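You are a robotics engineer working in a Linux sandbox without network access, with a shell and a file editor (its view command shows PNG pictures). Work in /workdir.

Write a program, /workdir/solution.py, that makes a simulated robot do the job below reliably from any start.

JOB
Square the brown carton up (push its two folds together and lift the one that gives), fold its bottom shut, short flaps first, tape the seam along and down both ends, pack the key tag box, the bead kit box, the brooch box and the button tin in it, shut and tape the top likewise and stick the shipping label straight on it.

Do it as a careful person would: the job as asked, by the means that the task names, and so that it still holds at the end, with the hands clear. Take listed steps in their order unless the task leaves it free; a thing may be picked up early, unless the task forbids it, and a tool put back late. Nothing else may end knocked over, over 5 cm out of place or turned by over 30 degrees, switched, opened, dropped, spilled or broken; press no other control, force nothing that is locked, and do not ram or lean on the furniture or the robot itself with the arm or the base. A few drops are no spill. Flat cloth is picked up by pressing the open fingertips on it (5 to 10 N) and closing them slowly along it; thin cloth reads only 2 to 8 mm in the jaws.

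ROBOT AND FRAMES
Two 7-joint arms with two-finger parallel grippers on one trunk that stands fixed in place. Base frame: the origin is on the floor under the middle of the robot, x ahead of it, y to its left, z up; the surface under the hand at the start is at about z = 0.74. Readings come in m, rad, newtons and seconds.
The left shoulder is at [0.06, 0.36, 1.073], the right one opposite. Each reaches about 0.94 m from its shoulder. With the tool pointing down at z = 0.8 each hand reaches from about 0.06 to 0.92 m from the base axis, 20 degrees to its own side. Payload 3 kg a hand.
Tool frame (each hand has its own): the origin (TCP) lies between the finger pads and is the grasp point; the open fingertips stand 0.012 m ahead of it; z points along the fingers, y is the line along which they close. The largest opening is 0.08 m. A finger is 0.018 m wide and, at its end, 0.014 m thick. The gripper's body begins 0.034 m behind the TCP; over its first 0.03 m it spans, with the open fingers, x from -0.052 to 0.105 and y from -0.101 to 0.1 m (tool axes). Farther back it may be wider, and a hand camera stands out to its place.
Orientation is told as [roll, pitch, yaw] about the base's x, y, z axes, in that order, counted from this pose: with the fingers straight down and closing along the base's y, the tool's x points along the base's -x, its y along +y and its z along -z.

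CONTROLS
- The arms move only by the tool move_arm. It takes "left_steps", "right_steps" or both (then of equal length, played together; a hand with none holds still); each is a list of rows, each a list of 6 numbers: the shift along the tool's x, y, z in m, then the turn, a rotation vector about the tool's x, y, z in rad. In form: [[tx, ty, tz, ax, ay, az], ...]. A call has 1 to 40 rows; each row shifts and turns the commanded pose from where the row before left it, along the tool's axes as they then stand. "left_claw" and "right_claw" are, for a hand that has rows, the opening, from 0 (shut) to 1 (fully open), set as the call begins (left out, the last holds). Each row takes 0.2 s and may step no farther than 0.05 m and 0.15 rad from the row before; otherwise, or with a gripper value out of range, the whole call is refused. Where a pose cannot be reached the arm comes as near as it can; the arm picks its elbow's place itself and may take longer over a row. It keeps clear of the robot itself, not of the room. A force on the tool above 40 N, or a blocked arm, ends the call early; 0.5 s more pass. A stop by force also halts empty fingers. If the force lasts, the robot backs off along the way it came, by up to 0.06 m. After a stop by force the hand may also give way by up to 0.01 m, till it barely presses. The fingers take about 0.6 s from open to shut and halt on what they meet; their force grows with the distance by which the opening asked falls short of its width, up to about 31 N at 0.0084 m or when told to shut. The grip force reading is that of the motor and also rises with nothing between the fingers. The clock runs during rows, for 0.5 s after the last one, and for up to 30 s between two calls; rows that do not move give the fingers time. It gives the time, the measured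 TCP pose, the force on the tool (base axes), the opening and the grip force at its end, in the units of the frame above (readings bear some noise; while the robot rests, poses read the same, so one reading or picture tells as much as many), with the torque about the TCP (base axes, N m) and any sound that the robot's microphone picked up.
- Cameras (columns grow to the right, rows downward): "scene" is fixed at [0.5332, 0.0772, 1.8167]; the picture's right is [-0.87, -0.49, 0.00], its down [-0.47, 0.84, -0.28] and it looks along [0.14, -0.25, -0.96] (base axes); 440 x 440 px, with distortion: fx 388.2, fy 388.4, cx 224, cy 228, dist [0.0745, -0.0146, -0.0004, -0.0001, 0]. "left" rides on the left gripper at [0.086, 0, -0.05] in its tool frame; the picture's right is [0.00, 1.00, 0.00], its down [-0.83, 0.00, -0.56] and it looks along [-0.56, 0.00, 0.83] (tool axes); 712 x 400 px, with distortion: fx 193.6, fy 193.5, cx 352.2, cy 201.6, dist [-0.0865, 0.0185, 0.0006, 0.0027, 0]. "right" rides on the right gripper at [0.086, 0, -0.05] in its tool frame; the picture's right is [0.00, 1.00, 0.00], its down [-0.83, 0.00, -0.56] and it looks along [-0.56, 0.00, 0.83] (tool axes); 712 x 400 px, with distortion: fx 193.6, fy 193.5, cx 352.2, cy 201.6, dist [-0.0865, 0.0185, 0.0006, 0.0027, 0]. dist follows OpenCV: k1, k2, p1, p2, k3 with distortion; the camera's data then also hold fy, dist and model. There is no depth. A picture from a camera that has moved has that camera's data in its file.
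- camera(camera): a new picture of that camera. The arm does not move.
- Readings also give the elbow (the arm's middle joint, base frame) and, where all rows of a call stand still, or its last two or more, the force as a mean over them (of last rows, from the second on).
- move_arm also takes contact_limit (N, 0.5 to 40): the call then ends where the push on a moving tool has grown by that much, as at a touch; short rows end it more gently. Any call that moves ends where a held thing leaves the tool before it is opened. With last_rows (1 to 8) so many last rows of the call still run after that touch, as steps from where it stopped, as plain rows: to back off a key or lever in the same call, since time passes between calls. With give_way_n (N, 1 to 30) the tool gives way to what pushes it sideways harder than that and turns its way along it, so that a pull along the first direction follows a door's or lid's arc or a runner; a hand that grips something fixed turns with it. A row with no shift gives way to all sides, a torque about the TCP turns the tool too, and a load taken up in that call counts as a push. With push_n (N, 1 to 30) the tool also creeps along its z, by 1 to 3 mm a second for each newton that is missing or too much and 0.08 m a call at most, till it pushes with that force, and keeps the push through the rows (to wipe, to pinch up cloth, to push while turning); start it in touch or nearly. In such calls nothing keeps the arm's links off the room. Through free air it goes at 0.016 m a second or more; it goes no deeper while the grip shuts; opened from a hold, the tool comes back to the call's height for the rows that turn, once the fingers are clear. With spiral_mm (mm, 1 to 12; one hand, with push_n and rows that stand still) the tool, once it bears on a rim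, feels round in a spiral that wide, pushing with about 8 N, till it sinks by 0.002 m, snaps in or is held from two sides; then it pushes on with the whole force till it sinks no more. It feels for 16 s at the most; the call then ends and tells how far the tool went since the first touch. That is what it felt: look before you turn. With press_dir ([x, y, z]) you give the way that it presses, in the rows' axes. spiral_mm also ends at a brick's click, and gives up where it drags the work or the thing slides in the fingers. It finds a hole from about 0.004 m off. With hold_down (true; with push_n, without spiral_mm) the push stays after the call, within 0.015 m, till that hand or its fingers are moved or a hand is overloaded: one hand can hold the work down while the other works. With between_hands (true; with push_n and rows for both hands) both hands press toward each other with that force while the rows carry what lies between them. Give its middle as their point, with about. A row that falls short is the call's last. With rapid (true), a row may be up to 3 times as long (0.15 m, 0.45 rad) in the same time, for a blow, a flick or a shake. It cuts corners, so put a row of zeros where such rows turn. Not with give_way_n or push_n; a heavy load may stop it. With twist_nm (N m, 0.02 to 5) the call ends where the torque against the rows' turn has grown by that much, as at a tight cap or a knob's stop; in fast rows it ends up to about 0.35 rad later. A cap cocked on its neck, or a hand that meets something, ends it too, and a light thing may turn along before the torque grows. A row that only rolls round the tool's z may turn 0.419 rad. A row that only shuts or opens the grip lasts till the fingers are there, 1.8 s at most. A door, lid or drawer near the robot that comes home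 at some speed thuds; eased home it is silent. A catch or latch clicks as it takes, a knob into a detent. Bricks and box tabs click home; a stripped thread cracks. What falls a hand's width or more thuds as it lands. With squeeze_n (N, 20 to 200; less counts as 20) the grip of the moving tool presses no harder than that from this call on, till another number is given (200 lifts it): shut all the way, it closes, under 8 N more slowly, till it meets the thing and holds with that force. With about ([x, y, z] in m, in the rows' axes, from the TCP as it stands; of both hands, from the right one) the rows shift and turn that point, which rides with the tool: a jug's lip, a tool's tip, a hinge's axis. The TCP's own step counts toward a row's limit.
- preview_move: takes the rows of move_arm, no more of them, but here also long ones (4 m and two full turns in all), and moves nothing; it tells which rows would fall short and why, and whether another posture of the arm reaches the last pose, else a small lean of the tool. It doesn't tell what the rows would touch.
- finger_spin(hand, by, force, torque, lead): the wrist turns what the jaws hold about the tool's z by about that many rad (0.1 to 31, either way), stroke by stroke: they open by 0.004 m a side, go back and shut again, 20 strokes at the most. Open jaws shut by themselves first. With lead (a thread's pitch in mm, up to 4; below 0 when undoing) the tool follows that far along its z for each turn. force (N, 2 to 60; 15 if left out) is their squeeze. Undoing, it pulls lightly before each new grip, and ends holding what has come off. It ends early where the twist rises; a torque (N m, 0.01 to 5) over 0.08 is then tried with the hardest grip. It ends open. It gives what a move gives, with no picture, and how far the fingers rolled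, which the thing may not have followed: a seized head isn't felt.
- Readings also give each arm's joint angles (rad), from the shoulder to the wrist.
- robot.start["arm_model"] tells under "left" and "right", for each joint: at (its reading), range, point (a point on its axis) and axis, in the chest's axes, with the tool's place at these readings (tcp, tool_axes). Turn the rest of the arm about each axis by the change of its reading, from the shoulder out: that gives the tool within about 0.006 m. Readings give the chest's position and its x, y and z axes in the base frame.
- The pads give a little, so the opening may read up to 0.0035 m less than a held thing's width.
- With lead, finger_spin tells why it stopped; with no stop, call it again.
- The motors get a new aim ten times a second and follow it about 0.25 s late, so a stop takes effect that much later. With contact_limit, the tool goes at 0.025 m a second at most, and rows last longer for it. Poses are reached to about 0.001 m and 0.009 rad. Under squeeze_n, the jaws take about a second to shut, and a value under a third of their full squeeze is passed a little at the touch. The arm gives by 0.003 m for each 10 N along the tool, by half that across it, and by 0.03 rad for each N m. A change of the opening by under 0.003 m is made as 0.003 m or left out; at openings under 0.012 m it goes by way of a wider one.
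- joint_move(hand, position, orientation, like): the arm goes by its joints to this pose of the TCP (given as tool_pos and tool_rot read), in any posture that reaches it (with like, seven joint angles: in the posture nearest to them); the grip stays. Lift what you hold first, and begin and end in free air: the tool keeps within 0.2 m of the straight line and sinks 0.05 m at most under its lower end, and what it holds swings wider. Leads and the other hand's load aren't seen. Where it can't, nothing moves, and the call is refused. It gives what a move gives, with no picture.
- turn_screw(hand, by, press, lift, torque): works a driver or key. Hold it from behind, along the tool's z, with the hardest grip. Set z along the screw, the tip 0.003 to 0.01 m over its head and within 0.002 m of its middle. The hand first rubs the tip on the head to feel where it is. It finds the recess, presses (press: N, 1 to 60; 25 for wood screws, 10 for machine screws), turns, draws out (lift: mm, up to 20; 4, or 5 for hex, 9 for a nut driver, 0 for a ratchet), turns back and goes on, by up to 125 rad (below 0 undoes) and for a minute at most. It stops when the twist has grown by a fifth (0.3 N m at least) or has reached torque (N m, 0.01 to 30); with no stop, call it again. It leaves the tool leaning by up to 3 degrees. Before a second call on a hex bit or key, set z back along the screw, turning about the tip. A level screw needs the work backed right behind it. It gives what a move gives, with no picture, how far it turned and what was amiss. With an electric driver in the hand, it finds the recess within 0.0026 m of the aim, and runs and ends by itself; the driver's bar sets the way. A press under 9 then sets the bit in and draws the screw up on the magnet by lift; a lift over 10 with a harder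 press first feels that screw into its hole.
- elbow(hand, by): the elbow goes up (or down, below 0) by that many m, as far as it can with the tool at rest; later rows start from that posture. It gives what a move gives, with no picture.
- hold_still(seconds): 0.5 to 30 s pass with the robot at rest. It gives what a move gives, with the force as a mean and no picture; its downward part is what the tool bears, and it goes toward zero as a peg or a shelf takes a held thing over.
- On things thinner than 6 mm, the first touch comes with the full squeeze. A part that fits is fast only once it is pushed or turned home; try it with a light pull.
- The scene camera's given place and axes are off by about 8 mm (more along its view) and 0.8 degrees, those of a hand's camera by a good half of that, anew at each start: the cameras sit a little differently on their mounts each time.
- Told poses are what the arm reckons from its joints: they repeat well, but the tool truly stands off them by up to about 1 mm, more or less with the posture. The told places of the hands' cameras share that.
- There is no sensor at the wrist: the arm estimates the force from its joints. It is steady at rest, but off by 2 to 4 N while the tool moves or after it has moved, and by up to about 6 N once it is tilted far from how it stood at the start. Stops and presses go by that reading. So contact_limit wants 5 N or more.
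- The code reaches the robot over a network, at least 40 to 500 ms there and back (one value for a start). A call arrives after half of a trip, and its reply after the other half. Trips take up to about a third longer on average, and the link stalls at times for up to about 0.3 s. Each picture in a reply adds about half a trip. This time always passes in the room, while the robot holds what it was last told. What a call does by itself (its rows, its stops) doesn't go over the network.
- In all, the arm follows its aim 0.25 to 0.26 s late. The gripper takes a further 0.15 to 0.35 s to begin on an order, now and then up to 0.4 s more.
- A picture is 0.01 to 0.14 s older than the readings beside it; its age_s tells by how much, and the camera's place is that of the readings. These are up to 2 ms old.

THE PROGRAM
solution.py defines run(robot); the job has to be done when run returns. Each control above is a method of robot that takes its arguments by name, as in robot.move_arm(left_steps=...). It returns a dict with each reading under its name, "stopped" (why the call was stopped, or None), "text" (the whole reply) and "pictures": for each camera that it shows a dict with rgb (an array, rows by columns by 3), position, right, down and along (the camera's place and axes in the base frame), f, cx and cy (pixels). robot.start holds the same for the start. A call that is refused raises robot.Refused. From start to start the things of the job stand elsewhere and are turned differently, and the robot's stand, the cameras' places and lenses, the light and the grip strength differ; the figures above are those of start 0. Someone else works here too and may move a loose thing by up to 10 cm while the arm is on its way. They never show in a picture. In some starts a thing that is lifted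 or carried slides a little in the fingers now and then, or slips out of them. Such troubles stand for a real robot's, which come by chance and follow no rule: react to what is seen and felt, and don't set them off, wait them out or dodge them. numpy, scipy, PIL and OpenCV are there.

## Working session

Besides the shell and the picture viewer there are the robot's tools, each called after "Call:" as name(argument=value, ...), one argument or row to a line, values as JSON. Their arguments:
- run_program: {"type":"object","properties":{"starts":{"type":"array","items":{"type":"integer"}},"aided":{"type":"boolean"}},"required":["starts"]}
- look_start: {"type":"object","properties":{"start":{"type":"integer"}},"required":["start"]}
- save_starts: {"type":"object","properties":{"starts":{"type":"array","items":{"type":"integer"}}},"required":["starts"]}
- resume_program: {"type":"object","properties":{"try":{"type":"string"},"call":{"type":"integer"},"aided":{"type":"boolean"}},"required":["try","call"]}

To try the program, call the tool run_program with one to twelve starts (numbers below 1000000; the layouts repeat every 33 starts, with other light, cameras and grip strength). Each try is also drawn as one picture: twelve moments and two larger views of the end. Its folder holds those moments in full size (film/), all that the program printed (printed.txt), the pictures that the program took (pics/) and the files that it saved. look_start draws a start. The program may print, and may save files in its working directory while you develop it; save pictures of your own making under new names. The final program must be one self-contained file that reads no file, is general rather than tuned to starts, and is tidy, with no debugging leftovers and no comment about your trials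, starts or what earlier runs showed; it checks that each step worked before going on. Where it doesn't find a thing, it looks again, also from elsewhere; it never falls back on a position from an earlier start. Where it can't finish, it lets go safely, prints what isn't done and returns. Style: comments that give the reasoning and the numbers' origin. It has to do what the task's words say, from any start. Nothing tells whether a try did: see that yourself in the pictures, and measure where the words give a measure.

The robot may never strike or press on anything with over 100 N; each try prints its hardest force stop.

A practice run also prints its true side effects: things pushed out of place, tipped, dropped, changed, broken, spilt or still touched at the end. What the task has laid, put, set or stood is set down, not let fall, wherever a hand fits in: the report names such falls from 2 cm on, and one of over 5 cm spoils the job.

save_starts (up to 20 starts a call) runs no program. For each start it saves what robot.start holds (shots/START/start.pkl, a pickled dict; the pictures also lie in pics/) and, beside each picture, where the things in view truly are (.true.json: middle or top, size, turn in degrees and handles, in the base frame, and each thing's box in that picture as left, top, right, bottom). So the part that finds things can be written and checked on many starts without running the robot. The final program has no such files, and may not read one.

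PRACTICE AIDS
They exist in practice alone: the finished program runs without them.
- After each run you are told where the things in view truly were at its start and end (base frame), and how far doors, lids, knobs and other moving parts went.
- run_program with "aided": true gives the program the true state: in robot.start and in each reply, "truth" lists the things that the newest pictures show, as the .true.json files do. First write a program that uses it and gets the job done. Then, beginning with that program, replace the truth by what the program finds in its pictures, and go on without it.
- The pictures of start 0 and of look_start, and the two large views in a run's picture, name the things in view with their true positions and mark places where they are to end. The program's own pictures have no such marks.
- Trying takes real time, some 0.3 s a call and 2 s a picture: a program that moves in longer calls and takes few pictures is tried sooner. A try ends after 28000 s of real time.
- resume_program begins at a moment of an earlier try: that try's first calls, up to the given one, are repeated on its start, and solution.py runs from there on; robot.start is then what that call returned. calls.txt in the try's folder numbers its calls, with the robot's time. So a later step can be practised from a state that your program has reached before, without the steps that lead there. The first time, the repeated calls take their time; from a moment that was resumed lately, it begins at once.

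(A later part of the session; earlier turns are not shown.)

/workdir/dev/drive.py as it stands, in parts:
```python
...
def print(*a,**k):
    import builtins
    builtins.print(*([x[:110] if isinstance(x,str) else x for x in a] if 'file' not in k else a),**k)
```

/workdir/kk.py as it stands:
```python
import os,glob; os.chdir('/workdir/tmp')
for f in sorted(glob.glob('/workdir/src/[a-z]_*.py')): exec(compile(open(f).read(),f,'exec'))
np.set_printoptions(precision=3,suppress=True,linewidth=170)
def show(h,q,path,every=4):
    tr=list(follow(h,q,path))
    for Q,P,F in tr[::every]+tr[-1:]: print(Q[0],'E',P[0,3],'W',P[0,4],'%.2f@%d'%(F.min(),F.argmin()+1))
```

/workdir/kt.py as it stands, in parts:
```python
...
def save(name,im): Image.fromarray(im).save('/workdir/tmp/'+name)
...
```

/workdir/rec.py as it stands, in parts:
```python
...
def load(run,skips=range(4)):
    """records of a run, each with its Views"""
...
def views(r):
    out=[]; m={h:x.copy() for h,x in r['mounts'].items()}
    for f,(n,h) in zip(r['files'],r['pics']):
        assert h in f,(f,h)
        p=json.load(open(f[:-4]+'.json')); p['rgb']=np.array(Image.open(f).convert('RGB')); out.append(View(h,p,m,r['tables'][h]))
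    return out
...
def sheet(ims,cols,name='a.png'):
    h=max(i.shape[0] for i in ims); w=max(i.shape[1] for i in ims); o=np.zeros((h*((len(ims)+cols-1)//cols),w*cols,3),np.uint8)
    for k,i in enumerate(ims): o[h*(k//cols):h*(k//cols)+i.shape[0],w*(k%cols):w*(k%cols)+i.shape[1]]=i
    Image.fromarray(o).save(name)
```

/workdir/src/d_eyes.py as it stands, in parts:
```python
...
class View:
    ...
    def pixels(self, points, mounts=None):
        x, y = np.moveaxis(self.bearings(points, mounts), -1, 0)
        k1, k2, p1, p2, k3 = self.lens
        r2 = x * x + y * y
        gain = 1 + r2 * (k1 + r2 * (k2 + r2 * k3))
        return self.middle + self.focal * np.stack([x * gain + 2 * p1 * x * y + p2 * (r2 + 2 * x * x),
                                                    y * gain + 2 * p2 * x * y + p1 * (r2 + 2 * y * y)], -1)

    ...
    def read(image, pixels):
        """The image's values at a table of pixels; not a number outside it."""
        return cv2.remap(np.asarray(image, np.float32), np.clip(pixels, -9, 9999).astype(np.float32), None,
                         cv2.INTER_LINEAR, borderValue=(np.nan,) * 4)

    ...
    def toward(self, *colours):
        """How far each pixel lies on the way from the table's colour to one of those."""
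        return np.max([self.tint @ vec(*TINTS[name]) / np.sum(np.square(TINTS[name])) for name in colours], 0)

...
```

```bash
cd /workdir; cat src/a_geom.py src/c_poses.py
```

```text
from contextlib import suppress
from functools import partial
from itertools import count, product

import cv2
import numpy as np
from scipy import ndimage, optimize
from scipy.spatial.transform import Rotation

# ---------------------------------------------------------------- geometry
# Poses are 4 x 4 matrices, lengths are in metres and angles in degrees unless said otherwise.

UP = np.array([0., 0., 1.])
TABLE = 0.74


class Trouble(Exception):
    """A step did not work and cannot be made good."""


class Slipped(Trouble):
    """What a hand held has left it."""


class Hindered(Trouble):
    """A hand has stopped short of its aim without touching anything, as it does before the other arm."""


def vec(*values):
    return np.array(values, float)


def unit(v):
    return np.asarray(v, float) / np.linalg.norm(v)


def sind(angle):
    return np.sin(np.radians(angle))


def cosd(angle):
    return np.cos(np.radians(angle))


def heading(v):
    return np.degrees(np.arctan2(v[1], v[0]))


def wrap(angle, period=360):
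    return (angle + period / 2) % period - period / 2


def turn(axis, angle):
    return Rotation.from_rotvec(unit(axis) * np.radians(angle)).as_matrix()


def pose(place=(0, 0, 0), rotation=np.eye(3)):
    T = np.eye(4)
    T[:3, :3], T[:3, 3] = rotation, place
    return T


def level(x, y, z, yaw):
    return pose((x, y, z), turn(UP, yaw))


def inv(T):
    return pose(-T[:3, :3].T @ T[:3, 3], T[:3, :3].T)


def at(T, points):
    return np.asarray(points, float) @ T[:3, :3].T + T[:3, 3]


def shifted(T, offset):
    return pose(T[:3, 3] + offset, T[:3, :3])


def raised(T, height):
    return shifted(T, UP * height)


def backed(T, distance):
    """The tool pose T drawn back along its fingers."""
    return T @ pose((0, 0, -distance))


def axes(z, x):
    """The rotation with that z axis whose x axis lies as near to x as it can."""
    z = unit(z)
    x = unit(np.asarray(x, float) - np.dot(x, z) * z)
    return np.column_stack([x, np.cross(z, x), z])


def placed(point, rotation, local):
    """The pose with that rotation which brings its own point `local` to `point`."""
    return pose(np.asarray(point, float) - rotation @ np.asarray(local, float), rotation)


def about(point, axis, angle):
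    return placed(point, turn(axis, angle), point)


def angle_between(A, B):
    return np.degrees(np.arccos(np.clip((np.trace(A[:3, :3].T @ B[:3, :3]) - 1) / 2, -1, 1)))


def distance(A, B):
    return np.linalg.norm(A[:3, 3] - B[:3, 3])


def blend(A, B, share):
    spin = Rotation.from_matrix(A[:3, :3].T @ B[:3, :3]).as_rotvec()
    return pose(A[:3, 3] + share * (B[:3, 3] - A[:3, 3]),
                A[:3, :3] @ Rotation.from_rotvec(spin * share).as_matrix())


def pieces(A, B, step, spin):
    return max(1, int(np.ceil(max(distance(A, B) / step, angle_between(A, B) / spin) - 1e-3)))


def densify(path, step=0.02, spin=4):
    dense = [path[0]]
    for A, B in zip(path, path[1:]):
        n = pieces(A, B, step, spin)
        dense += [blend(A, B, (i + 1) / n) for i in range(n)]
    return dense


def sweep(first, last, step):
    """Values from first to last, both included, no farther apart than step."""
    return np.linspace(first, last, max(1, int(np.ceil(abs(last - first) / step - 1e-6))) + 1)


# ---------------------------------------------------------------- the things, and how the hands meet them
# The flat carton's frame lies on the table under its middle: x runs from the fold that gives when it
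# is lifted to the other fold, y toward the top flaps. The box's frame lies in its middle: x runs
# along the seam toward the right hand, z toward the flaps that are up. Sizes are the things' own.

LEN, WID, HGT, FLAP, CARD = 0.22, 0.15, 0.101, 0.075, 0.0035
END, SIDE, TOP = LEN / 2 + CARD, WID / 2 + CARD, HGT / 2 + CARD     # outer faces, from the box's middle
ON_FLAPS, ON_BOTTOM = TABLE + FLAP + HGT / 2, TABLE + 0.052         # heights of the standing box's middle
FLAPS = {'right': (1, 0), 'left': (-1, 0), 'far': (0, 1), 'near': (0, -1)}      # outward, in the box's frame
WORK_YAW, TAPE_YAW, LABEL_YAW = -87, -53, -38       # headings of the seam at which the arms have most freedom
# Each of the goods has its colour and its half sizes; the fingers close along its y.
GOODS = {'bead kit box': ('purple', vec(0.0425, 0.024, 0.017)), 'brooch box': ('pink', vec(0.025, 0.03, 0.016)),
         'key tag box': ('green', vec(0.045, 0.0225, 0.014)), 'button tin': ('yellow', vec(0.0255, 0.0255, 0.014))}
LABEL, LABEL_HEIGHT = vec(0.057, 0.038), TABLE + 0.075      # its half sizes, and where it lies on the feeder
LABEL_GOAL, SLANTS = pose((0, -0.033, TOP)), (0, -12, 12, -25)      # on one long flap, as the leaflet shows it
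SPIN_RANGE, DRAG_RANGE = (-124, -30), (-105, -45)      # headings that the line between the hands may have
DRAG_REACH = 0.125                      # half of the distance at which upright hands leave each other room
TIP = vec(-0.009, 0, 0.012)             # the fingertips' edge on the side away from the camera
FINGERTIP = vec(0, 0, 0.012)
OUTWARD = {'left': -1, 'right': 1}      # each hand's side, along the carton's x


def together(stages):
    """Turns a list of poses for both hands into a path for each hand."""
    return {hand: [stage[hand] for stage in stages] for hand in stages[0]}


def rolled(frame, angle):
    return frame @ pose(rotation=turn((1, 0, 0), angle))


def leaning(lean, camera):
    """The fingers down and by `lean` toward the level direction `camera`, on which side the camera is."""
    return axes(vec(*camera, 0) * sind(lean) - UP * cosd(lean), vec(*camera, 0) * cosd(lean) + UP * sind(lean))


def drag_pose(hand, frame, height):
    """Shut fingertips `height` over the flat carton, on their side of the frame."""
    end = OUTWARD[hand]
    return frame @ placed((end * DRAG_REACH, 0, 2 * CARD + height), leaning(0, (end, 0)), FINGERTIP)


def fold_poses(flat, angle, press, rise=0., down=0.):
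    """The hands on the two folds when the tube is open by `angle` and its lower wall rises by `rise`
    toward the left. They press `press` into the folds, and the right hand `down` along its wall."""
    span = LEN + 0.002
    foot = vec(span / 2 - WID / 2 * cosd(min(angle, 90)), 0, CARD)      # keeps the tube's middle in place
    wall = vec(cosd(angle - rise), 0, sind(angle - rise))
    left_fold = foot + span * vec(-cosd(rise), 0, sind(rise))
    right_fold = foot + (WID - down) * wall
    # The left hand leans back before the rising wall, but keeps its camera higher than the goods. In the
    # end the wall lies against the hand's body, 0.043 m beside and 0.057 m behind the fingertips.
    back = np.clip(angle - 50, 0, 20)
    height = 0.018 * sind(back) + np.interp(angle, (45, 70), (0, 0.012))
    slope = cosd(angle) / sind(angle) if angle > 45 else 1.
    body = (height + 0.043 * sind(back) + 0.057 * cosd(back)) * slope - 0.043 * cosd(back) + 0.057 * sind(back)
    left = left_fold + vec(press - CARD * sind(angle) + min(height * slope, body), 0, height - CARD)
    # The right hand leans over the tube and hooks its fingers round the fold, to push it down as well.
    over = np.interp(angle, (35, 75), (0, 44))
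    lap = np.interp(angle, (40, 70), (CARD, 0.009))
    right = right_fold + vec(CARD * sind(angle) - press, 0, 0.6 * CARD * sind(over))
    return {'left': flat @ placed(left, leaning(-back, (-1, 0)), TIP),
            'right': flat @ placed(right, leaning(over, (1, 0)), TIP - (0, 0, lap))}


def clamp_pose(hand, box, along, press, near):
    """A hand with its open fingertips end-on against its end wall, `along` from the middle toward the box's z,
    where its camera is. Set across the wall's width, the four fingertips also hold the tube square. They
    slip if they lean much, so the wrist is only 10 degrees higher and `near` degrees nearer to the robot."""
    end, camera = OUTWARD[hand], box[:3, 2]
    lean = camera @ (10 * UP + near * np.cross(box[:3, 0], UP))
    # At 0.04 m from the middle, the hand's body clears the table while the box lies on its side.
    point = at(box, (end * (END - press + 0.009 * abs(sind(lean))), 0.04, along))
    return placed(point, axes(-end * cosd(lean) * box[:3, 0] - sind(lean) * camera, camera), FINGERTIP)


def roll_paths(hand, box, goal, along):
    """A hand's ways of clamping the box, taking it up, round its seam by a quarter turn and down to `goal`."""
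    high = TABLE + np.hypot(SIDE, HGT / 2 + FLAP) + 0.025
    first, last = raised(box, high - box[2, 3]), raised(goal, high - goal[2, 3])
    way = [box] + [blend(first, last, share) for share in sweep(0, 1, 1 / 9)] + [goal]
    return [[clamp_pose(hand, box, along, -0.025, near)] + [clamp_pose(hand, T, along, 0.006, near) for T in way]
            + [clamp_pose(hand, goal, along, -0.02, near)] for near in (-8, 0, 8)]


def on_flap(flap, angle, radius):
    """The point of the box that lies `radius` from a flap's crease when that is folded in by `angle`."""
    outward = vec(*FLAPS[flap], 0)
    crease = outward * (END - CARD / 2, SIDE - CARD / 2, 0) + UP * HGT / 2
    return crease + radius * (UP * cosd(angle) - outward * sind(angle))


def flap_pose(box, flap, angle, radius=FLAP + 0.0005, beside=0.):
    """The right hand's fingertips on the outside of a flap that is folded by `angle`: `radius` from its crease
    and then `beside` outward. They press down by 0.003 m, which is 8 N and keeps the light box in place."""
    outward = vec(*FLAPS[flap], 0)
    face = outward * cosd(angle) + UP * sind(angle)
    point = on_flap(flap, angle, radius) + face * CARD / 2 + outward * beside - UP * 0.003
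    if outward[0]:
        # Leaning so, the hand with its camera fits between the upright long flaps down to 0.02 m under the rim.
        return box @ placed(point + (0, 0.013, -CARD), leaning(24, (0, 1)), TIP)
    # A lean lifts the camera over the far flap, which is folded first.
    return box @ placed(point, leaning(15 if flap == 'near' else 0, (0, 1)), FINGERTIP)


def brace_pose(box, height):
    """The right hand's open fingertips `height` over the edge of the upright right flap, leaning out of the way."""
    return box @ placed(on_flap('right', 0, FLAP + height), leaning(-22, (1, 0)), FINGERTIP)


def opening_pose(box, angle):
    """The left hand's fingertips as they draw the near flap outward to `angle` (below 0): first by its edge,
    pressing on it, and farther round with their own edge on its inner face."""
    radius = np.interp(angle, (-115, -85, -50, 0), (0.068, 0.07, FLAP - 0.002, FLAP + 0.0005))
    lift = 0.009 * max(0., -cosd(angle) / sind(-angle)) if angle < -90 else 0.
    return box @ placed(on_flap('near', angle, radius) + (-0.062, 0, lift - 0.003), leaning(0, (0, -1)), FINGERTIP)


def raising_pose(box, angle, radius=0.064):
    """The left hand's fingertips outside the near flap, leaning so that they can get under it."""
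    return box @ placed(on_flap('near', angle, radius), turn(UP, -40) @ leaning(-30, (0, -1)), FINGERTIP)


def spin_pose(hand, frame, reach):
    """A hand with its open fingers against the wall that lies `reach` to its side of the frame. Only their
    flat sides grip, so the right hand stands upright; the left one leans out, to leave the wrists room."""
    end = OUTWARD[hand]
    lean, roll, depth = (2, 8, 0.022) if hand == 'right' else (-25, 0, 0.03)
    return frame @ placed((end * reach, 0, TOP - depth), turn((1, 0, 0), roll) @ leaning(lean, (end, 0)), TIP)


def hold_pose(box, height):
    """The left hand with one finger on each long flap, leaning away from where the gun comes."""
    return box @ placed((-0.09, 0, TOP + height), leaning(45, (1, 0)), TIP)


# The gun's frame lies in its middle: x from the handle to the roller, z up while it lies on the table.
# It is taken next to the roll, where the roller has the least leverage on the grip.
GUN_GRIP = pose((-0.04, -0.0165, 0), leaning(28, (1, 0)))
ROLLER, ROLLER_RADIUS, GUN_MIDDLE = vec(0.141, -0.05, 0), 0.012, 0.029
ROLL, ROLL_RADIUS, HANDLE = vec(0.038, 0.007, 0), 0.055, vec(-0.0865, -0.0165, 0)


def gun_pose(box, x, z, lean):
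    """The gun with its roller's rim x beyond the box's end and z over its top, and its handle `lean` ahead."""
    rotation = axes((0, -1, 0), (sind(lean), 0, -cosd(lean)))
    return box @ placed((END + ROLLER_RADIUS + x, 0, TOP + ROLLER_RADIUS + z), rotation, ROLLER)


def gun_grips():
    """Grips on the handle from its four sides and on the roll's faces, as far as they keep the hand off the gun.
    The plate on the gun's underside reaches back to x = -0.042, and only fingers from above pass beside it."""
    grips = [rolled(pose((x, HANDLE[1], 0)), side) @ pose(rotation=leaning(lean, (1, 0)))
             for x, side in ((-0.045, 0), (-0.07, 0), (-0.07, 90), (-0.07, 180), (-0.07, 270))
             for lean in (-20, 0, 28, 50)]
    rims = [level(*ROLL, way) for way in range(0, 360, 20)]
    grips += [rim @ pose((-0.036, 0, 0), axes((1, 0, 0), (0, 1, 0))) for rim in rims]
    return [grip for plain in grips for grip in (plain, plain @ level(0, 0, 0, 180))
            if clearance(gun_points(np.eye(4)), hand_boxes([grip])) > -0.005]


def laying_poses(home, spare):
    """The gun flat at home, or tipped up from there round the roll's rim and round the roller, for a hand that holds
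    it from another side: tipped by less than 65 degrees, it sinks flat. One that lies upside down is first stood on
    its edge at the spare place, or at least brought there."""
    tipped = [frame @ about(ROLLER, (0, 1, 0), pitch) @ about((0, -0.06 * np.sign(roll), -GUN_MIDDLE), (1, 0, 0), roll)
              for frame, roll in ((home, -40), (home, -52), (home, 40), (home, 52), (spare, -85)) for pitch in (0, 15, 30)]
    return [home, rolled(spare, 180)] + [raised(gun, TABLE - gun_points(gun)[:, 2].min()) for gun in tipped]


def tape_way(box):
    """The gun's way: down beside the end wall, up it, round the corner without touching it, along the seam
    to beyond its middle, and up till the tape parts. The leans keep the roll off the box and the table."""
    return [gun_pose(box, *stage) for stage in (
        (0.04, 0.07, -56), (0.012, -0.064, -56), (0.006, -0.012, -56), (0, 0.01, -35), (-0.024, 0.008, -10),
        (-0.14, 0, -10), (-0.095, 0.11, -20))]


def packing_pose(box, y, height):
    """Where one of the goods lies across the box, with its middle at that y and that height over the table."""
    return box @ level(0, y, TABLE + height - box[2, 3], 90)


def pinch_pose(frame, x, z, pitch, slant):
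    """Shut fingertips, one over the other, at x and z of a label's frame (x runs toward the end that isn't held).
    Their pads slope down by `pitch`. Turning them in their own plane, by `slant`, doesn't bend the label."""
    ahead = vec(cosd(pitch), 0, -sind(pitch)) * cosd(slant) + (0, sind(slant), 0)
    return frame @ placed((x, 0, z), axes(ahead, (0, 1, 0)), FINGERTIP)


def peel_path(label, slant):
    """The lower finger goes under the end that the feeder holds out; from the fourth pose on the label is drawn up.
    The pitch lets the hand's body clear the table."""
    return [pinch_pose(label, x, z, 42, slant) for x, z in (
        (-0.09, 0.13), (-0.09, 0.05), (-0.06, 0.013), (-0.038, 0.01), (-0.035, 0.02), (-0.02, 0.06), (-0.02, 0.14))]


def lay_path(goal, slant):
    """The label hangs at 50 degrees. Its free end is set down first, and the rest follows on an arc round it.
    The last two poses take the fingers away."""
    arc = [(LABEL[0] - 0.096 * cosd(angle), 0.096 * sind(angle), 42) for angle in (50, 42, 34, 26)]
    path = [pinch_pose(goal, *stage, slant)
            for stage in arc + [(-0.034, 0.028, 48), (-0.036, 0.019, 55), (-0.07, 0.02, 55), (-0.15, 0.1, 55)]]
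    return [raised(path[0], 0.06), raised(path[0], 0.01)] + path


def rub_pose(frame, x, z):
    """The right hand's open fingertips across a label that lies at that frame, leaning away from the left hand."""
    return frame @ placed((x, 0, z), leaning(-20, (1, 0)), (0.009, 0, 0.012))


def grasp_pose(half, spin, offset, depth, lean=0., tilt=0.):
    """The left hand on one of the goods, in its frame: `offset` from its middle toward the camera, with the
    fingertips `depth` under its top."""
    rotation = turn((1, 0, 0), tilt) @ leaning(lean, (-1, 0))
    return level(0, 0, 0, spin) @ pose((-offset, 0, half[2] + FINGERTIP[2] - depth), rotation)


def view_pose(target, azimuth, distance=0.42, lean=20):
    """A hand whose camera looks at the target from that far, toward `azimuth`. The target is 12 degrees over
    the picture's middle, where the fingers don't hide it."""
    ahead = vec(cosd(azimuth), sind(azimuth), 0)
    eye = target - distance * (ahead * sind(lean + 22) - UP * cosd(lean + 22))
    return placed(eye, leaning(-lean, -ahead[:2]), (0.086, 0, -0.05))


def hand_points(opening):
    """Points on the outside of fingers, body, camera and wrist, in the tool's frame."""
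    fingers = [(x, side * (opening / 2 + y), z) for x in (-0.01, 0.01) for side in (-1, 1)
               for y, z in ((0, 0.012), (0.014, 0.012), (0.02, -0.01), (0.026, -0.03))]
    body = [(x, y, z) for x, z in ((-0.032, -0.034), (0.032, -0.034), (-0.032, -0.1), (0.032, -0.1))
            for y in sweep(-0.1, 0.1, 0.025)]
    camera = [(x, y, z) for x, z in ((-0.052, -0.045), (0.065, -0.056), (0.101, -0.056), (0.11, -0.075))
              for y in (-0.025, 0, 0.025)]
    wrist = [(0.05 * cosd(a), 0.05 * sind(a), z) for a in range(0, 360, 45) for z in (-0.13, -0.19, -0.25)]
    return np.array(fingers + body + camera + wrist)


def hand_boxes(tools):
    """Body, camera and wrist of a hand at these poses, with the 0.01 m that the robot keeps its arms apart."""
    return [(T @ pose((x, 0, z)), half) for T in tools for x, z, half in (
        (0, -0.067, (0.045, 0.11, 0.045)), (0.05, -0.075, (0.07, 0.035, 0.035)), (0, -0.18, (0.06, 0.06, 0.09)))]


def clearance(points, things):
    """How far the points keep from things that are given as boxes, by their frames and half sizes."""
    return min([1] + [np.min((np.abs(at(inv(frame), points)) - half).max(-1)) for frame, half in things])


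def work_points():
    """Points of hands and carton where they come near the table, for work at the origin."""
    flat, upright, low = (level(0, 0, z, WORK_YAW) for z in (TABLE, ON_FLAPS, ON_BOTTOM))
    lying = rolled(raised(flat, SIDE), 90)
    tools = [T for angle in (0, 45, 90) for T in fold_poses(flat, angle, -0.012).values()]
    for hand in HANDS:
        tools += [clamp_pose(hand, box, along, press, 0) for press in (-0.025, 0.006) for box, along in
                  ((lying, 0.035), (lying, -0.02), (rolled(upright, 180), -0.02), (low, 0.035))]
        tools += [spin_pose(hand, level(0, 0, ON_BOTTOM, yaw), END + 0.025) for yaw in sweep(*SPIN_RANGE, 15)]
    return np.vstack([at(T, hand_points(0.04)) for T in tools] + [flat_points(flat)]
                     + [drum(flat, 0, np.hypot(END, SIDE) + 0.01, 0.001)])


def gun_points(gun):
    return np.vstack(gun_shape(gun) + [block(gun, HANDLE, (half, 0.011, 0.014)) for half in (0.013, 0.04)])


def flat_points(flat):
    return at(flat, [(x, y, 0.005) for x in sweep(-0.187, 0.187, 0.04) for y in sweep(-0.126, 0.126, 0.04)])
```

```bash
cd /workdir; ls runs/129_start14/pics | head; ls tmp/*.png | head -50; ls start0/pics; python3 -c "
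from PIL import Image
im=Image.open('runs/129_start14/film/11_2067s.png'); print(im.size)"
```

```text
000_left.json
000_left.png
000_right.json
000_right.png
000_scene.json
000_scene.png
006_left.json
006_left.png
007_right.json
007_right.png
tmp/a.png
tmp/b.png
tmp/lay.png
tmp/m.png
tmp/m2.png
tmp/o.png
000_left.json
000_left.png
000_right.json
000_right.png
000_scene.json
000_scene.png
(640, 400)
```

```bash
cd /workdir; ls runs/129_start17/pics/*.png | head -12; python3 - <<'E'
from PIL import Image
import glob
a=Image.open('runs/129_start17/pics/000_scene.png'); print(a.size)
ims=[Image.open(f) for f in ['runs/129_start17/pics/006_left.png','runs/129_start17/pics/007_right.png']]
W=Image.new('RGB',(1424,800))
W.paste(ims[1].resize((1424,800),Image.LANCZOS),(0,0)); W.save('tmp/a.png')
E
```

```text
runs/129_start17/pics/000_left.png
runs/129_start17/pics/000_right.png
runs/129_start17/pics/000_scene.png
runs/129_start17/pics/006_left.png
runs/129_start17/pics/007_right.png
runs/129_start17/pics/015_left.png
runs/129_start17/pics/016_right.png
runs/129_start17/pics/022_left.png
runs/129_start17/pics/023_right.png
runs/129_start17/pics/031_left.png
runs/129_start17/pics/045_left.png
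runs/129_start17/pics/062_left.png
(440, 440)
```

View /workdir/tmp/a.png

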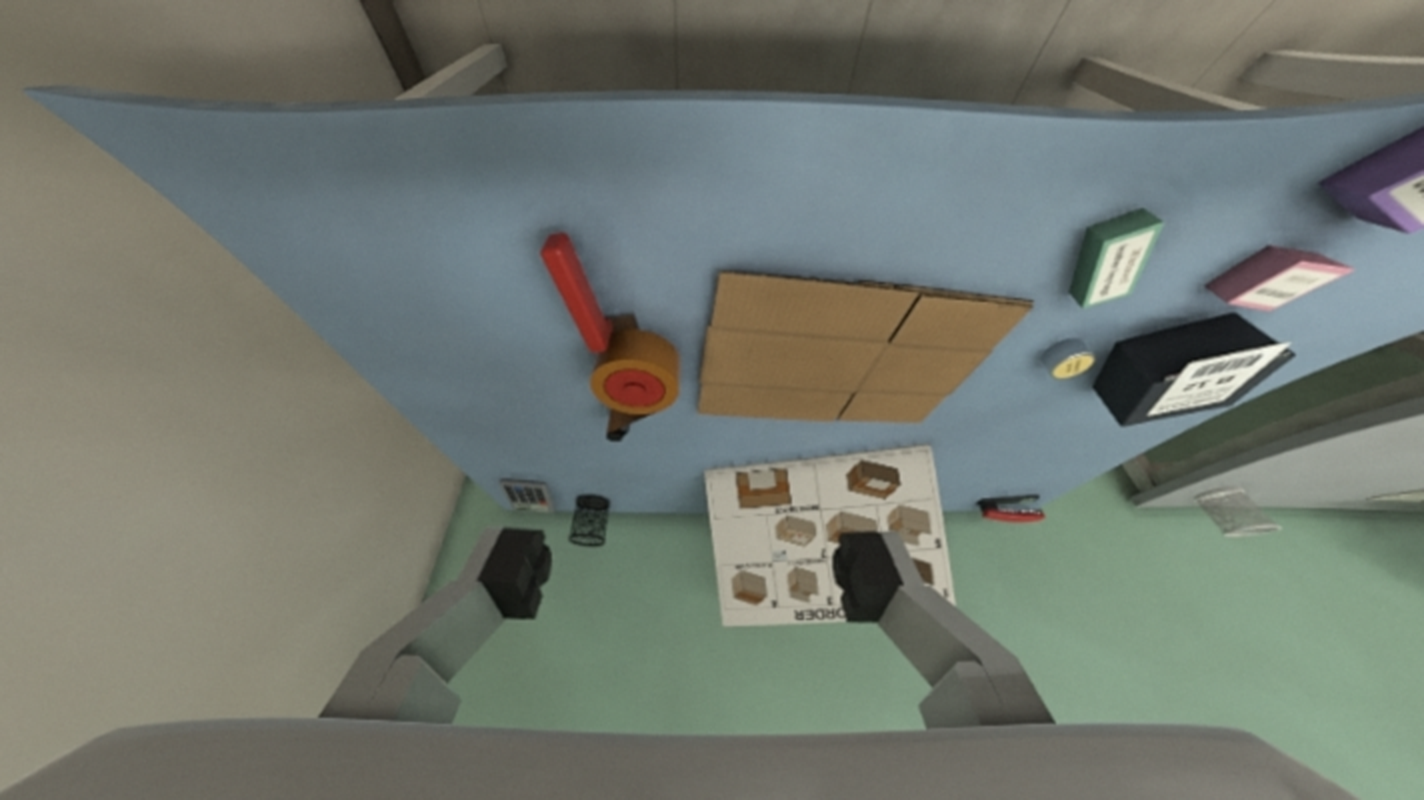

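```bash
cd /workdir; grep -E "SEE|FAIL" runs/128_start14/log.txt | tail -14 | cut -c1-200; ls runs/128_start14/pics/*.png | tail -8; cat rec.py; cat dev/gd.py
```

```text
  SEE#424 fallen button tin NONE s0.00 true ([0.573, 0.41, 0.754], 35.0, 180)
  SEE#434 fallen button tin NONE s0.00 true ([0.573, 0.41, 0.754], 35.0, 180)
  SEE#444 fallen button tin NONE s0.00 true ([0.573, 0.41, 0.754], 35.0, 180)
  SEE#454 fallen button tin NONE s0.00 true ([0.573, 0.41, 0.754], 35.0, 180)
  SEE#464 fallen button tin NONE s0.00 true ([0.573, 0.41, 0.754], 35.0, 180)
  SEE#474 fallen button tin NONE s0.00 true ([0.573, 0.41, 0.754], 35.0, 180)
FAILED settle Trouble('the button tin is not to be seen') locate:1186 < settle:1467 < recover:2175
  SEE#486 fallen button tin NONE s0.00 true ([0.573, 0.41, 0.754], 35.0, 180)
  SEE#496 fallen button tin NONE s0.00 true ([0.573, 0.41, 0.754], 35.0, 180)
  SEE#506 fallen button tin NONE s0.00 true ([0.573, 0.41, 0.754], 35.0, 180)
  SEE#516 fallen button tin NONE s0.00 true ([0.573, 0.41, 0.754], 35.0, 180)
  SEE#526 fallen button tin NONE s0.00 true ([0.573, 0.41, 0.754], 35.0, 180)
  SEE#536 fallen button tin NONE s0.00 true ([0.573, 0.41, 0.754], 35.0, 180)
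FAILED settle Trouble('the button tin is not to be seen') locate:1186 < settle:1467 < recover:2175
runs/128_start14/pics/897_left.png
runs/128_start14/pics/901_left.png
runs/128_start14/pics/905_left.png
runs/128_start14/pics/908_left.png
runs/128_start14/pics/911_left.png
runs/128_start14/pics/914_left.png
runs/128_start14/pics/917_left.png
runs/128_start14/pics/921_left.png
exec(open('/workdir/kk.py').read())
import pickle,sys,json,re
from PIL import Image
def load(run,skips=range(4)):
    """records of a run, each with its Views"""
    d=glob.glob('/workdir/runs/%s'%run)[0]; R=pickle.load(open(d+'/record.pkl','rb'))
    files=sorted(glob.glob(d+'/pics/*.png'),key=lambda f:int(f.split('/')[-1].split('_')[0]))
    later=[f for f in files if not f.split('/')[-1].startswith('000')]
    total=max(k for r in R for k in r['ordinals'])
    hands=[(k,p[1]) for r in R for p,k in zip(r['pics'],r['ordinals']) if p[0]]
    for skip in skips:
        if all(k+skip<len(later) and h in later[k+skip].split('/')[-1] for k,h in hands): break
    later=later[skip:]
    order=sorted({p for r in R for p in r['pics'] if p[0]})
    name={}
    for r in R:
        for p,k in zip(r['pics'],r.get('ordinals',[])): 
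            if p[0]: name[p]=later[k]
    for k,p in enumerate(order): name.setdefault(p,later[k] if k<len(later) else None)
    cache={}
    for r in R:
        r['files']=[name[p] if p[0] else d+'/pics/000_%s.png'%p[1] for p in r['pics']]
    return R
def views(r):
    out=[]; m={h:x.copy() for h,x in r['mounts'].items()}
    for f,(n,h) in zip(r['files'],r['pics']):
        assert h in f,(f,h)
        p=json.load(open(f[:-4]+'.json')); p['rgb']=np.array(Image.open(f).convert('RGB')); out.append(View(h,p,m,r['tables'][h]))
    return out
def overlay(v,ev,solids,pad=25,scale=4):
    uv=v.pixels(np.vstack(solids)); x0,y0=np.maximum(uv.min(0).astype(int)-pad,0); x1,y1=np.minimum(uv.max(0).astype(int)+pad,(712,400))
    b=cv2.applyColorMap(np.clip(ev*200,0,255).astype(np.uint8),cv2.COLORMAP_TURBO)[y0:y1,x0:x1,::-1] if ev.ndim==2 else ev[y0:y1,x0:x1]
    b=cv2.resize(b,None,fx=scale,fy=scale,interpolation=0)
    for p in v.pixels(v.outline(solids)[0]@np.vstack(solids)): cv2.circle(b,tuple(((p+0.5-(x0,y0))*scale).astype(int)),2 if scale>2 else 1,(255,255,255),-1)
    return b
def sheet(ims,cols,name='a.png'):
    h=max(i.shape[0] for i in ims); w=max(i.shape[1] for i in ims); o=np.zeros((h*((len(ims)+cols-1)//cols),w*cols,3),np.uint8)
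    for k,i in enumerate(ims): o[h*(k//cols):h*(k//cols)+i.shape[0],w*(k%cols):w*(k%cols)+i.shape[1]]=i
    Image.fromarray(o).save(name)
def recover(job):
    for _ in range(2):
        try:
            job.let_go(); job.settle(); log('SETTLED',{n[:4]:P.truth[n]['tilt'] for n in GOODS}); return True
        except Trouble as e:
            log('FAILED settle',repr(e)[:120],' < '.join('%s:%d'%(f.name,f.lineno) for f in traceback.extract_tb(e.__traceback__)[::-1][:5]))
    log('GAVE UP'); return False
def run(robot):
    job,S=restore(robot); arms=job.arms
    arms.now=P.hold_still(seconds=0.5); arms.aim={h:arms.measured(h) for h in HANDS}
    job.handled='brooch box'; job.goods['brooch box']=level(0.62,0.15,0.756,90); job.goods['key tag box']=level(0.585,0.048,0.754,12)
    if not recover(job): return
    for name,other,off,height,tilt,lean in GD:
        log('DROP',name,other,off,height,tilt,lean)
        try:
            grasp=job.pick(name,None,lambda g:[])
            T=arms.aim['left']; p=job.goods[other][:3,3]+(*off,0); p[2]=TABLE+height
            goal=pose(p,T[:3,:3]@turn((1,0,0),tilt)@turn((0,1,0),lean))
            arms.move({'left':[raised(T,0.05),raised(goal,0.04),goal]},step=0.03)
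            arms.grip({'left':0.08}); P.hold_still(seconds=1)
        except Trouble as e: log('FAILED drop',repr(e)[:100])
        job.handled=name
        if not recover(job) and name!='button tin': return
    log('DONE')
GD=[('bead kit box','key tag box',(0.0,0.03),0.1,10,0),('key tag box','brooch box',(-0.02,0.09),0.16,35,0),
    ('bead kit box','brooch box',(-0.03,0.14),0.13,0,-60),('brooch box','key tag box',(0.02,-0.02),0.2,0,20),('button tin','bead kit box',(0.0,0.028),0.11,0,0),('button tin','key tag box',(0.0,-0.028),0.11,0,0)]
```

```bash
cd /workdir/tmp; cat > t1.py <<'E'
exec(open('/workdir/rec.py').read())
R=load('128_start14'); ims=[]
rs=[r for r in R if r['name']=='find_fallen_good' and r['args'][1]=='button tin']
print(len(rs),[(r['pics'][-1][0],r['truth'].get('button tin',{}).get('tilt')) for r in rs])
for r in rs[-6:-4]:
    c=r['truth']['button tin']['centre']
    for v,f in zip(views(r),r['files']):
        u=v.pixels(np.array([c]))[0].astype(int); im=np.array(Image.open(f).convert('RGB'))
        a=im[max(u[1]-35,0):u[1]+35,max(u[0]-35,0):u[0]+35]; 
        ims.append(cv2.resize(a,None,fx=4,fy=4,interpolation=0))
        l=v.light[max(u[1]-35,0):u[1]+35,max(u[0]-35,0):u[0]+35]; t=np.linalg.norm(v.tint,axis=2)[max(u[1]-35,0):u[1]+35,max(u[0]-35,0):u[0]+35]
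        ims.append(cv2.resize(cv2.applyColorMap(np.clip(t/0.24*200,0,255).astype(np.uint8),cv2.COLORMAP_TURBO)[...,::-1],None,fx=4,fy=4,interpolation=0))
        ut=v.pixels(np.array([c])+(0,0,0.014))[0].astype(int); print(v.tint[ut[1],ut[0]],v.light[ut[1],ut[0]])
sheet(ims,4)
E
python3 t1.py
```

```text
26 [(260, 0), (271, 0), (287, 180), (297, 180), (308, 180), (318, 180), (329, 180), (341, 180), (352, 180), (362, 180), (372, 180), (382, 180), (392, 180), (402, 180), (424, 180), (434, 180), (444, 180), (454, 180), (464, 180), (474, 180), (486, 180), (496, 180), (506, 180), (516, 180), (526, 180), (536, 180)]
[ 0.09 -0.14] 1.1326904Traceback (most recent call last):
  File "/workdir/tmp/t1.py", line 10, in <module>
    ims.append(cv2.resize(a,None,fx=4,fy=4,interpolation=0))
               ~~~~~~~~~~^^^^^^^^^^^^^^^^^^^^^^^^^^^^^^^^^^
cv2.error: OpenCV(4.12.0) /io/opencv/modules/imgproc/src/resize.cpp:4208: error: (-215:Assertion failed) !ssize.empty() in function 'resize'
```

View /workdir/tmp/a.png

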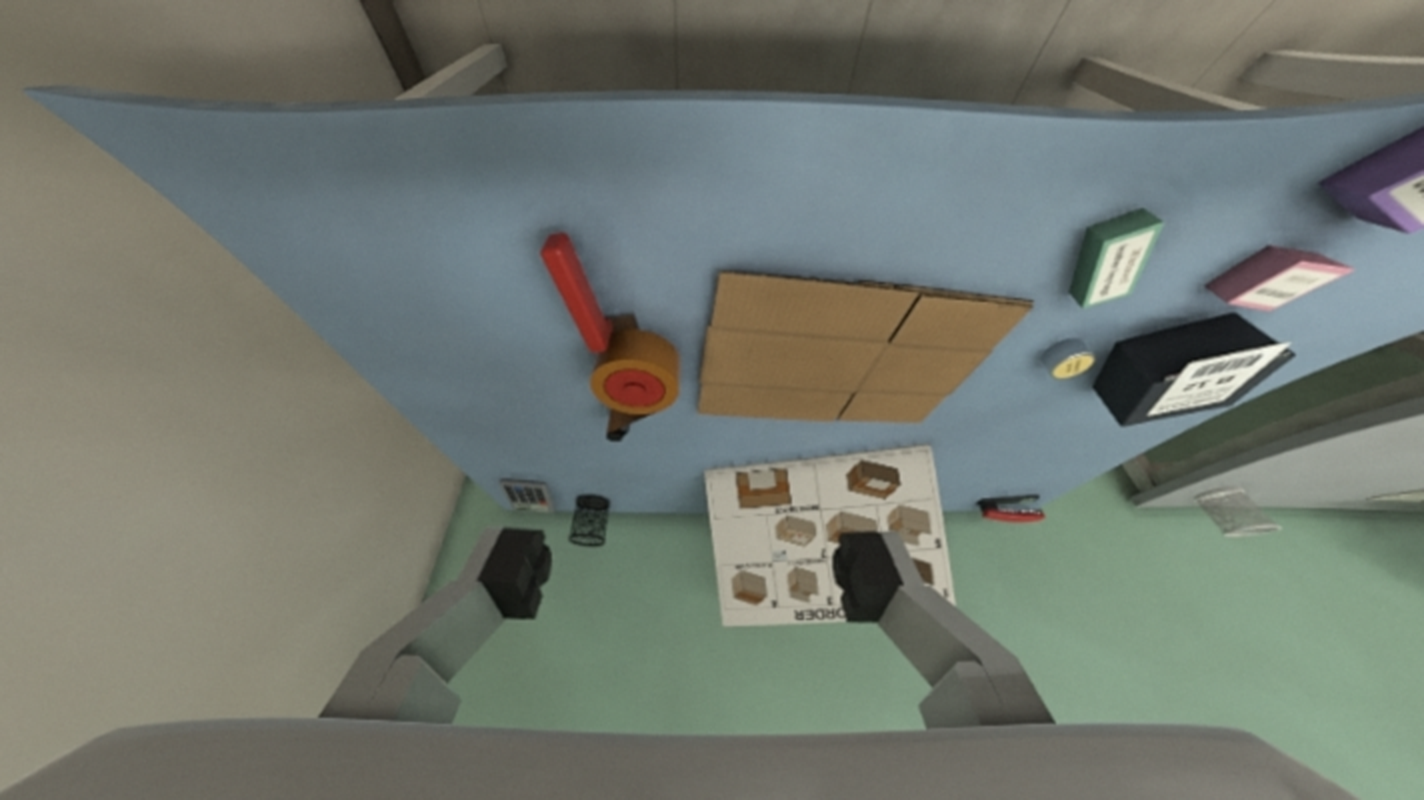

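```bash
cd /workdir/tmp; cat > t1.py <<'E'
exec(open('/workdir/rec.py').read())
R=load('128_start14'); ims=[]
rs=[r for r in R if r['name']=='find_fallen_good' and r['args'][1]=='button tin']
for r in rs[-6:-3]:
    c=r['truth']['button tin']['centre']
    for v,f in zip(views(r),r['files']):
        u=v.pixels(np.array([c]))[0].astype(int); im=np.array(Image.open(f).convert('RGB'))
        if not(30<u[0]<680 and 30<u[1]<370): continue
        s=np.s_[u[1]-30:u[1]+30,u[0]-30:u[0]+30]
        ims.append(cv2.resize(im[s],None,fx=4,fy=4,interpolation=0))
        t=v.toward('white')[s]
        ims.append(cv2.resize(cv2.applyColorMap(np.clip(t*200,0,255).astype(np.uint8),cv2.COLORMAP_TURBO)[...,::-1],None,fx=4,fy=4,interpolation=0))
        ut=v.pixels(np.array([c])+(0,0,0.014))[0].astype(int); print(v.tint[ut[1],ut[0]],v.light[ut[1],ut[0]])
sheet(ims,4)
E
python3 t1.py
```

```text
[ 0.09 -0.14] 1.1326904
[ 0.049 -0.166] 1.1127845
[ 0.09  -0.141] 1.1715678
```

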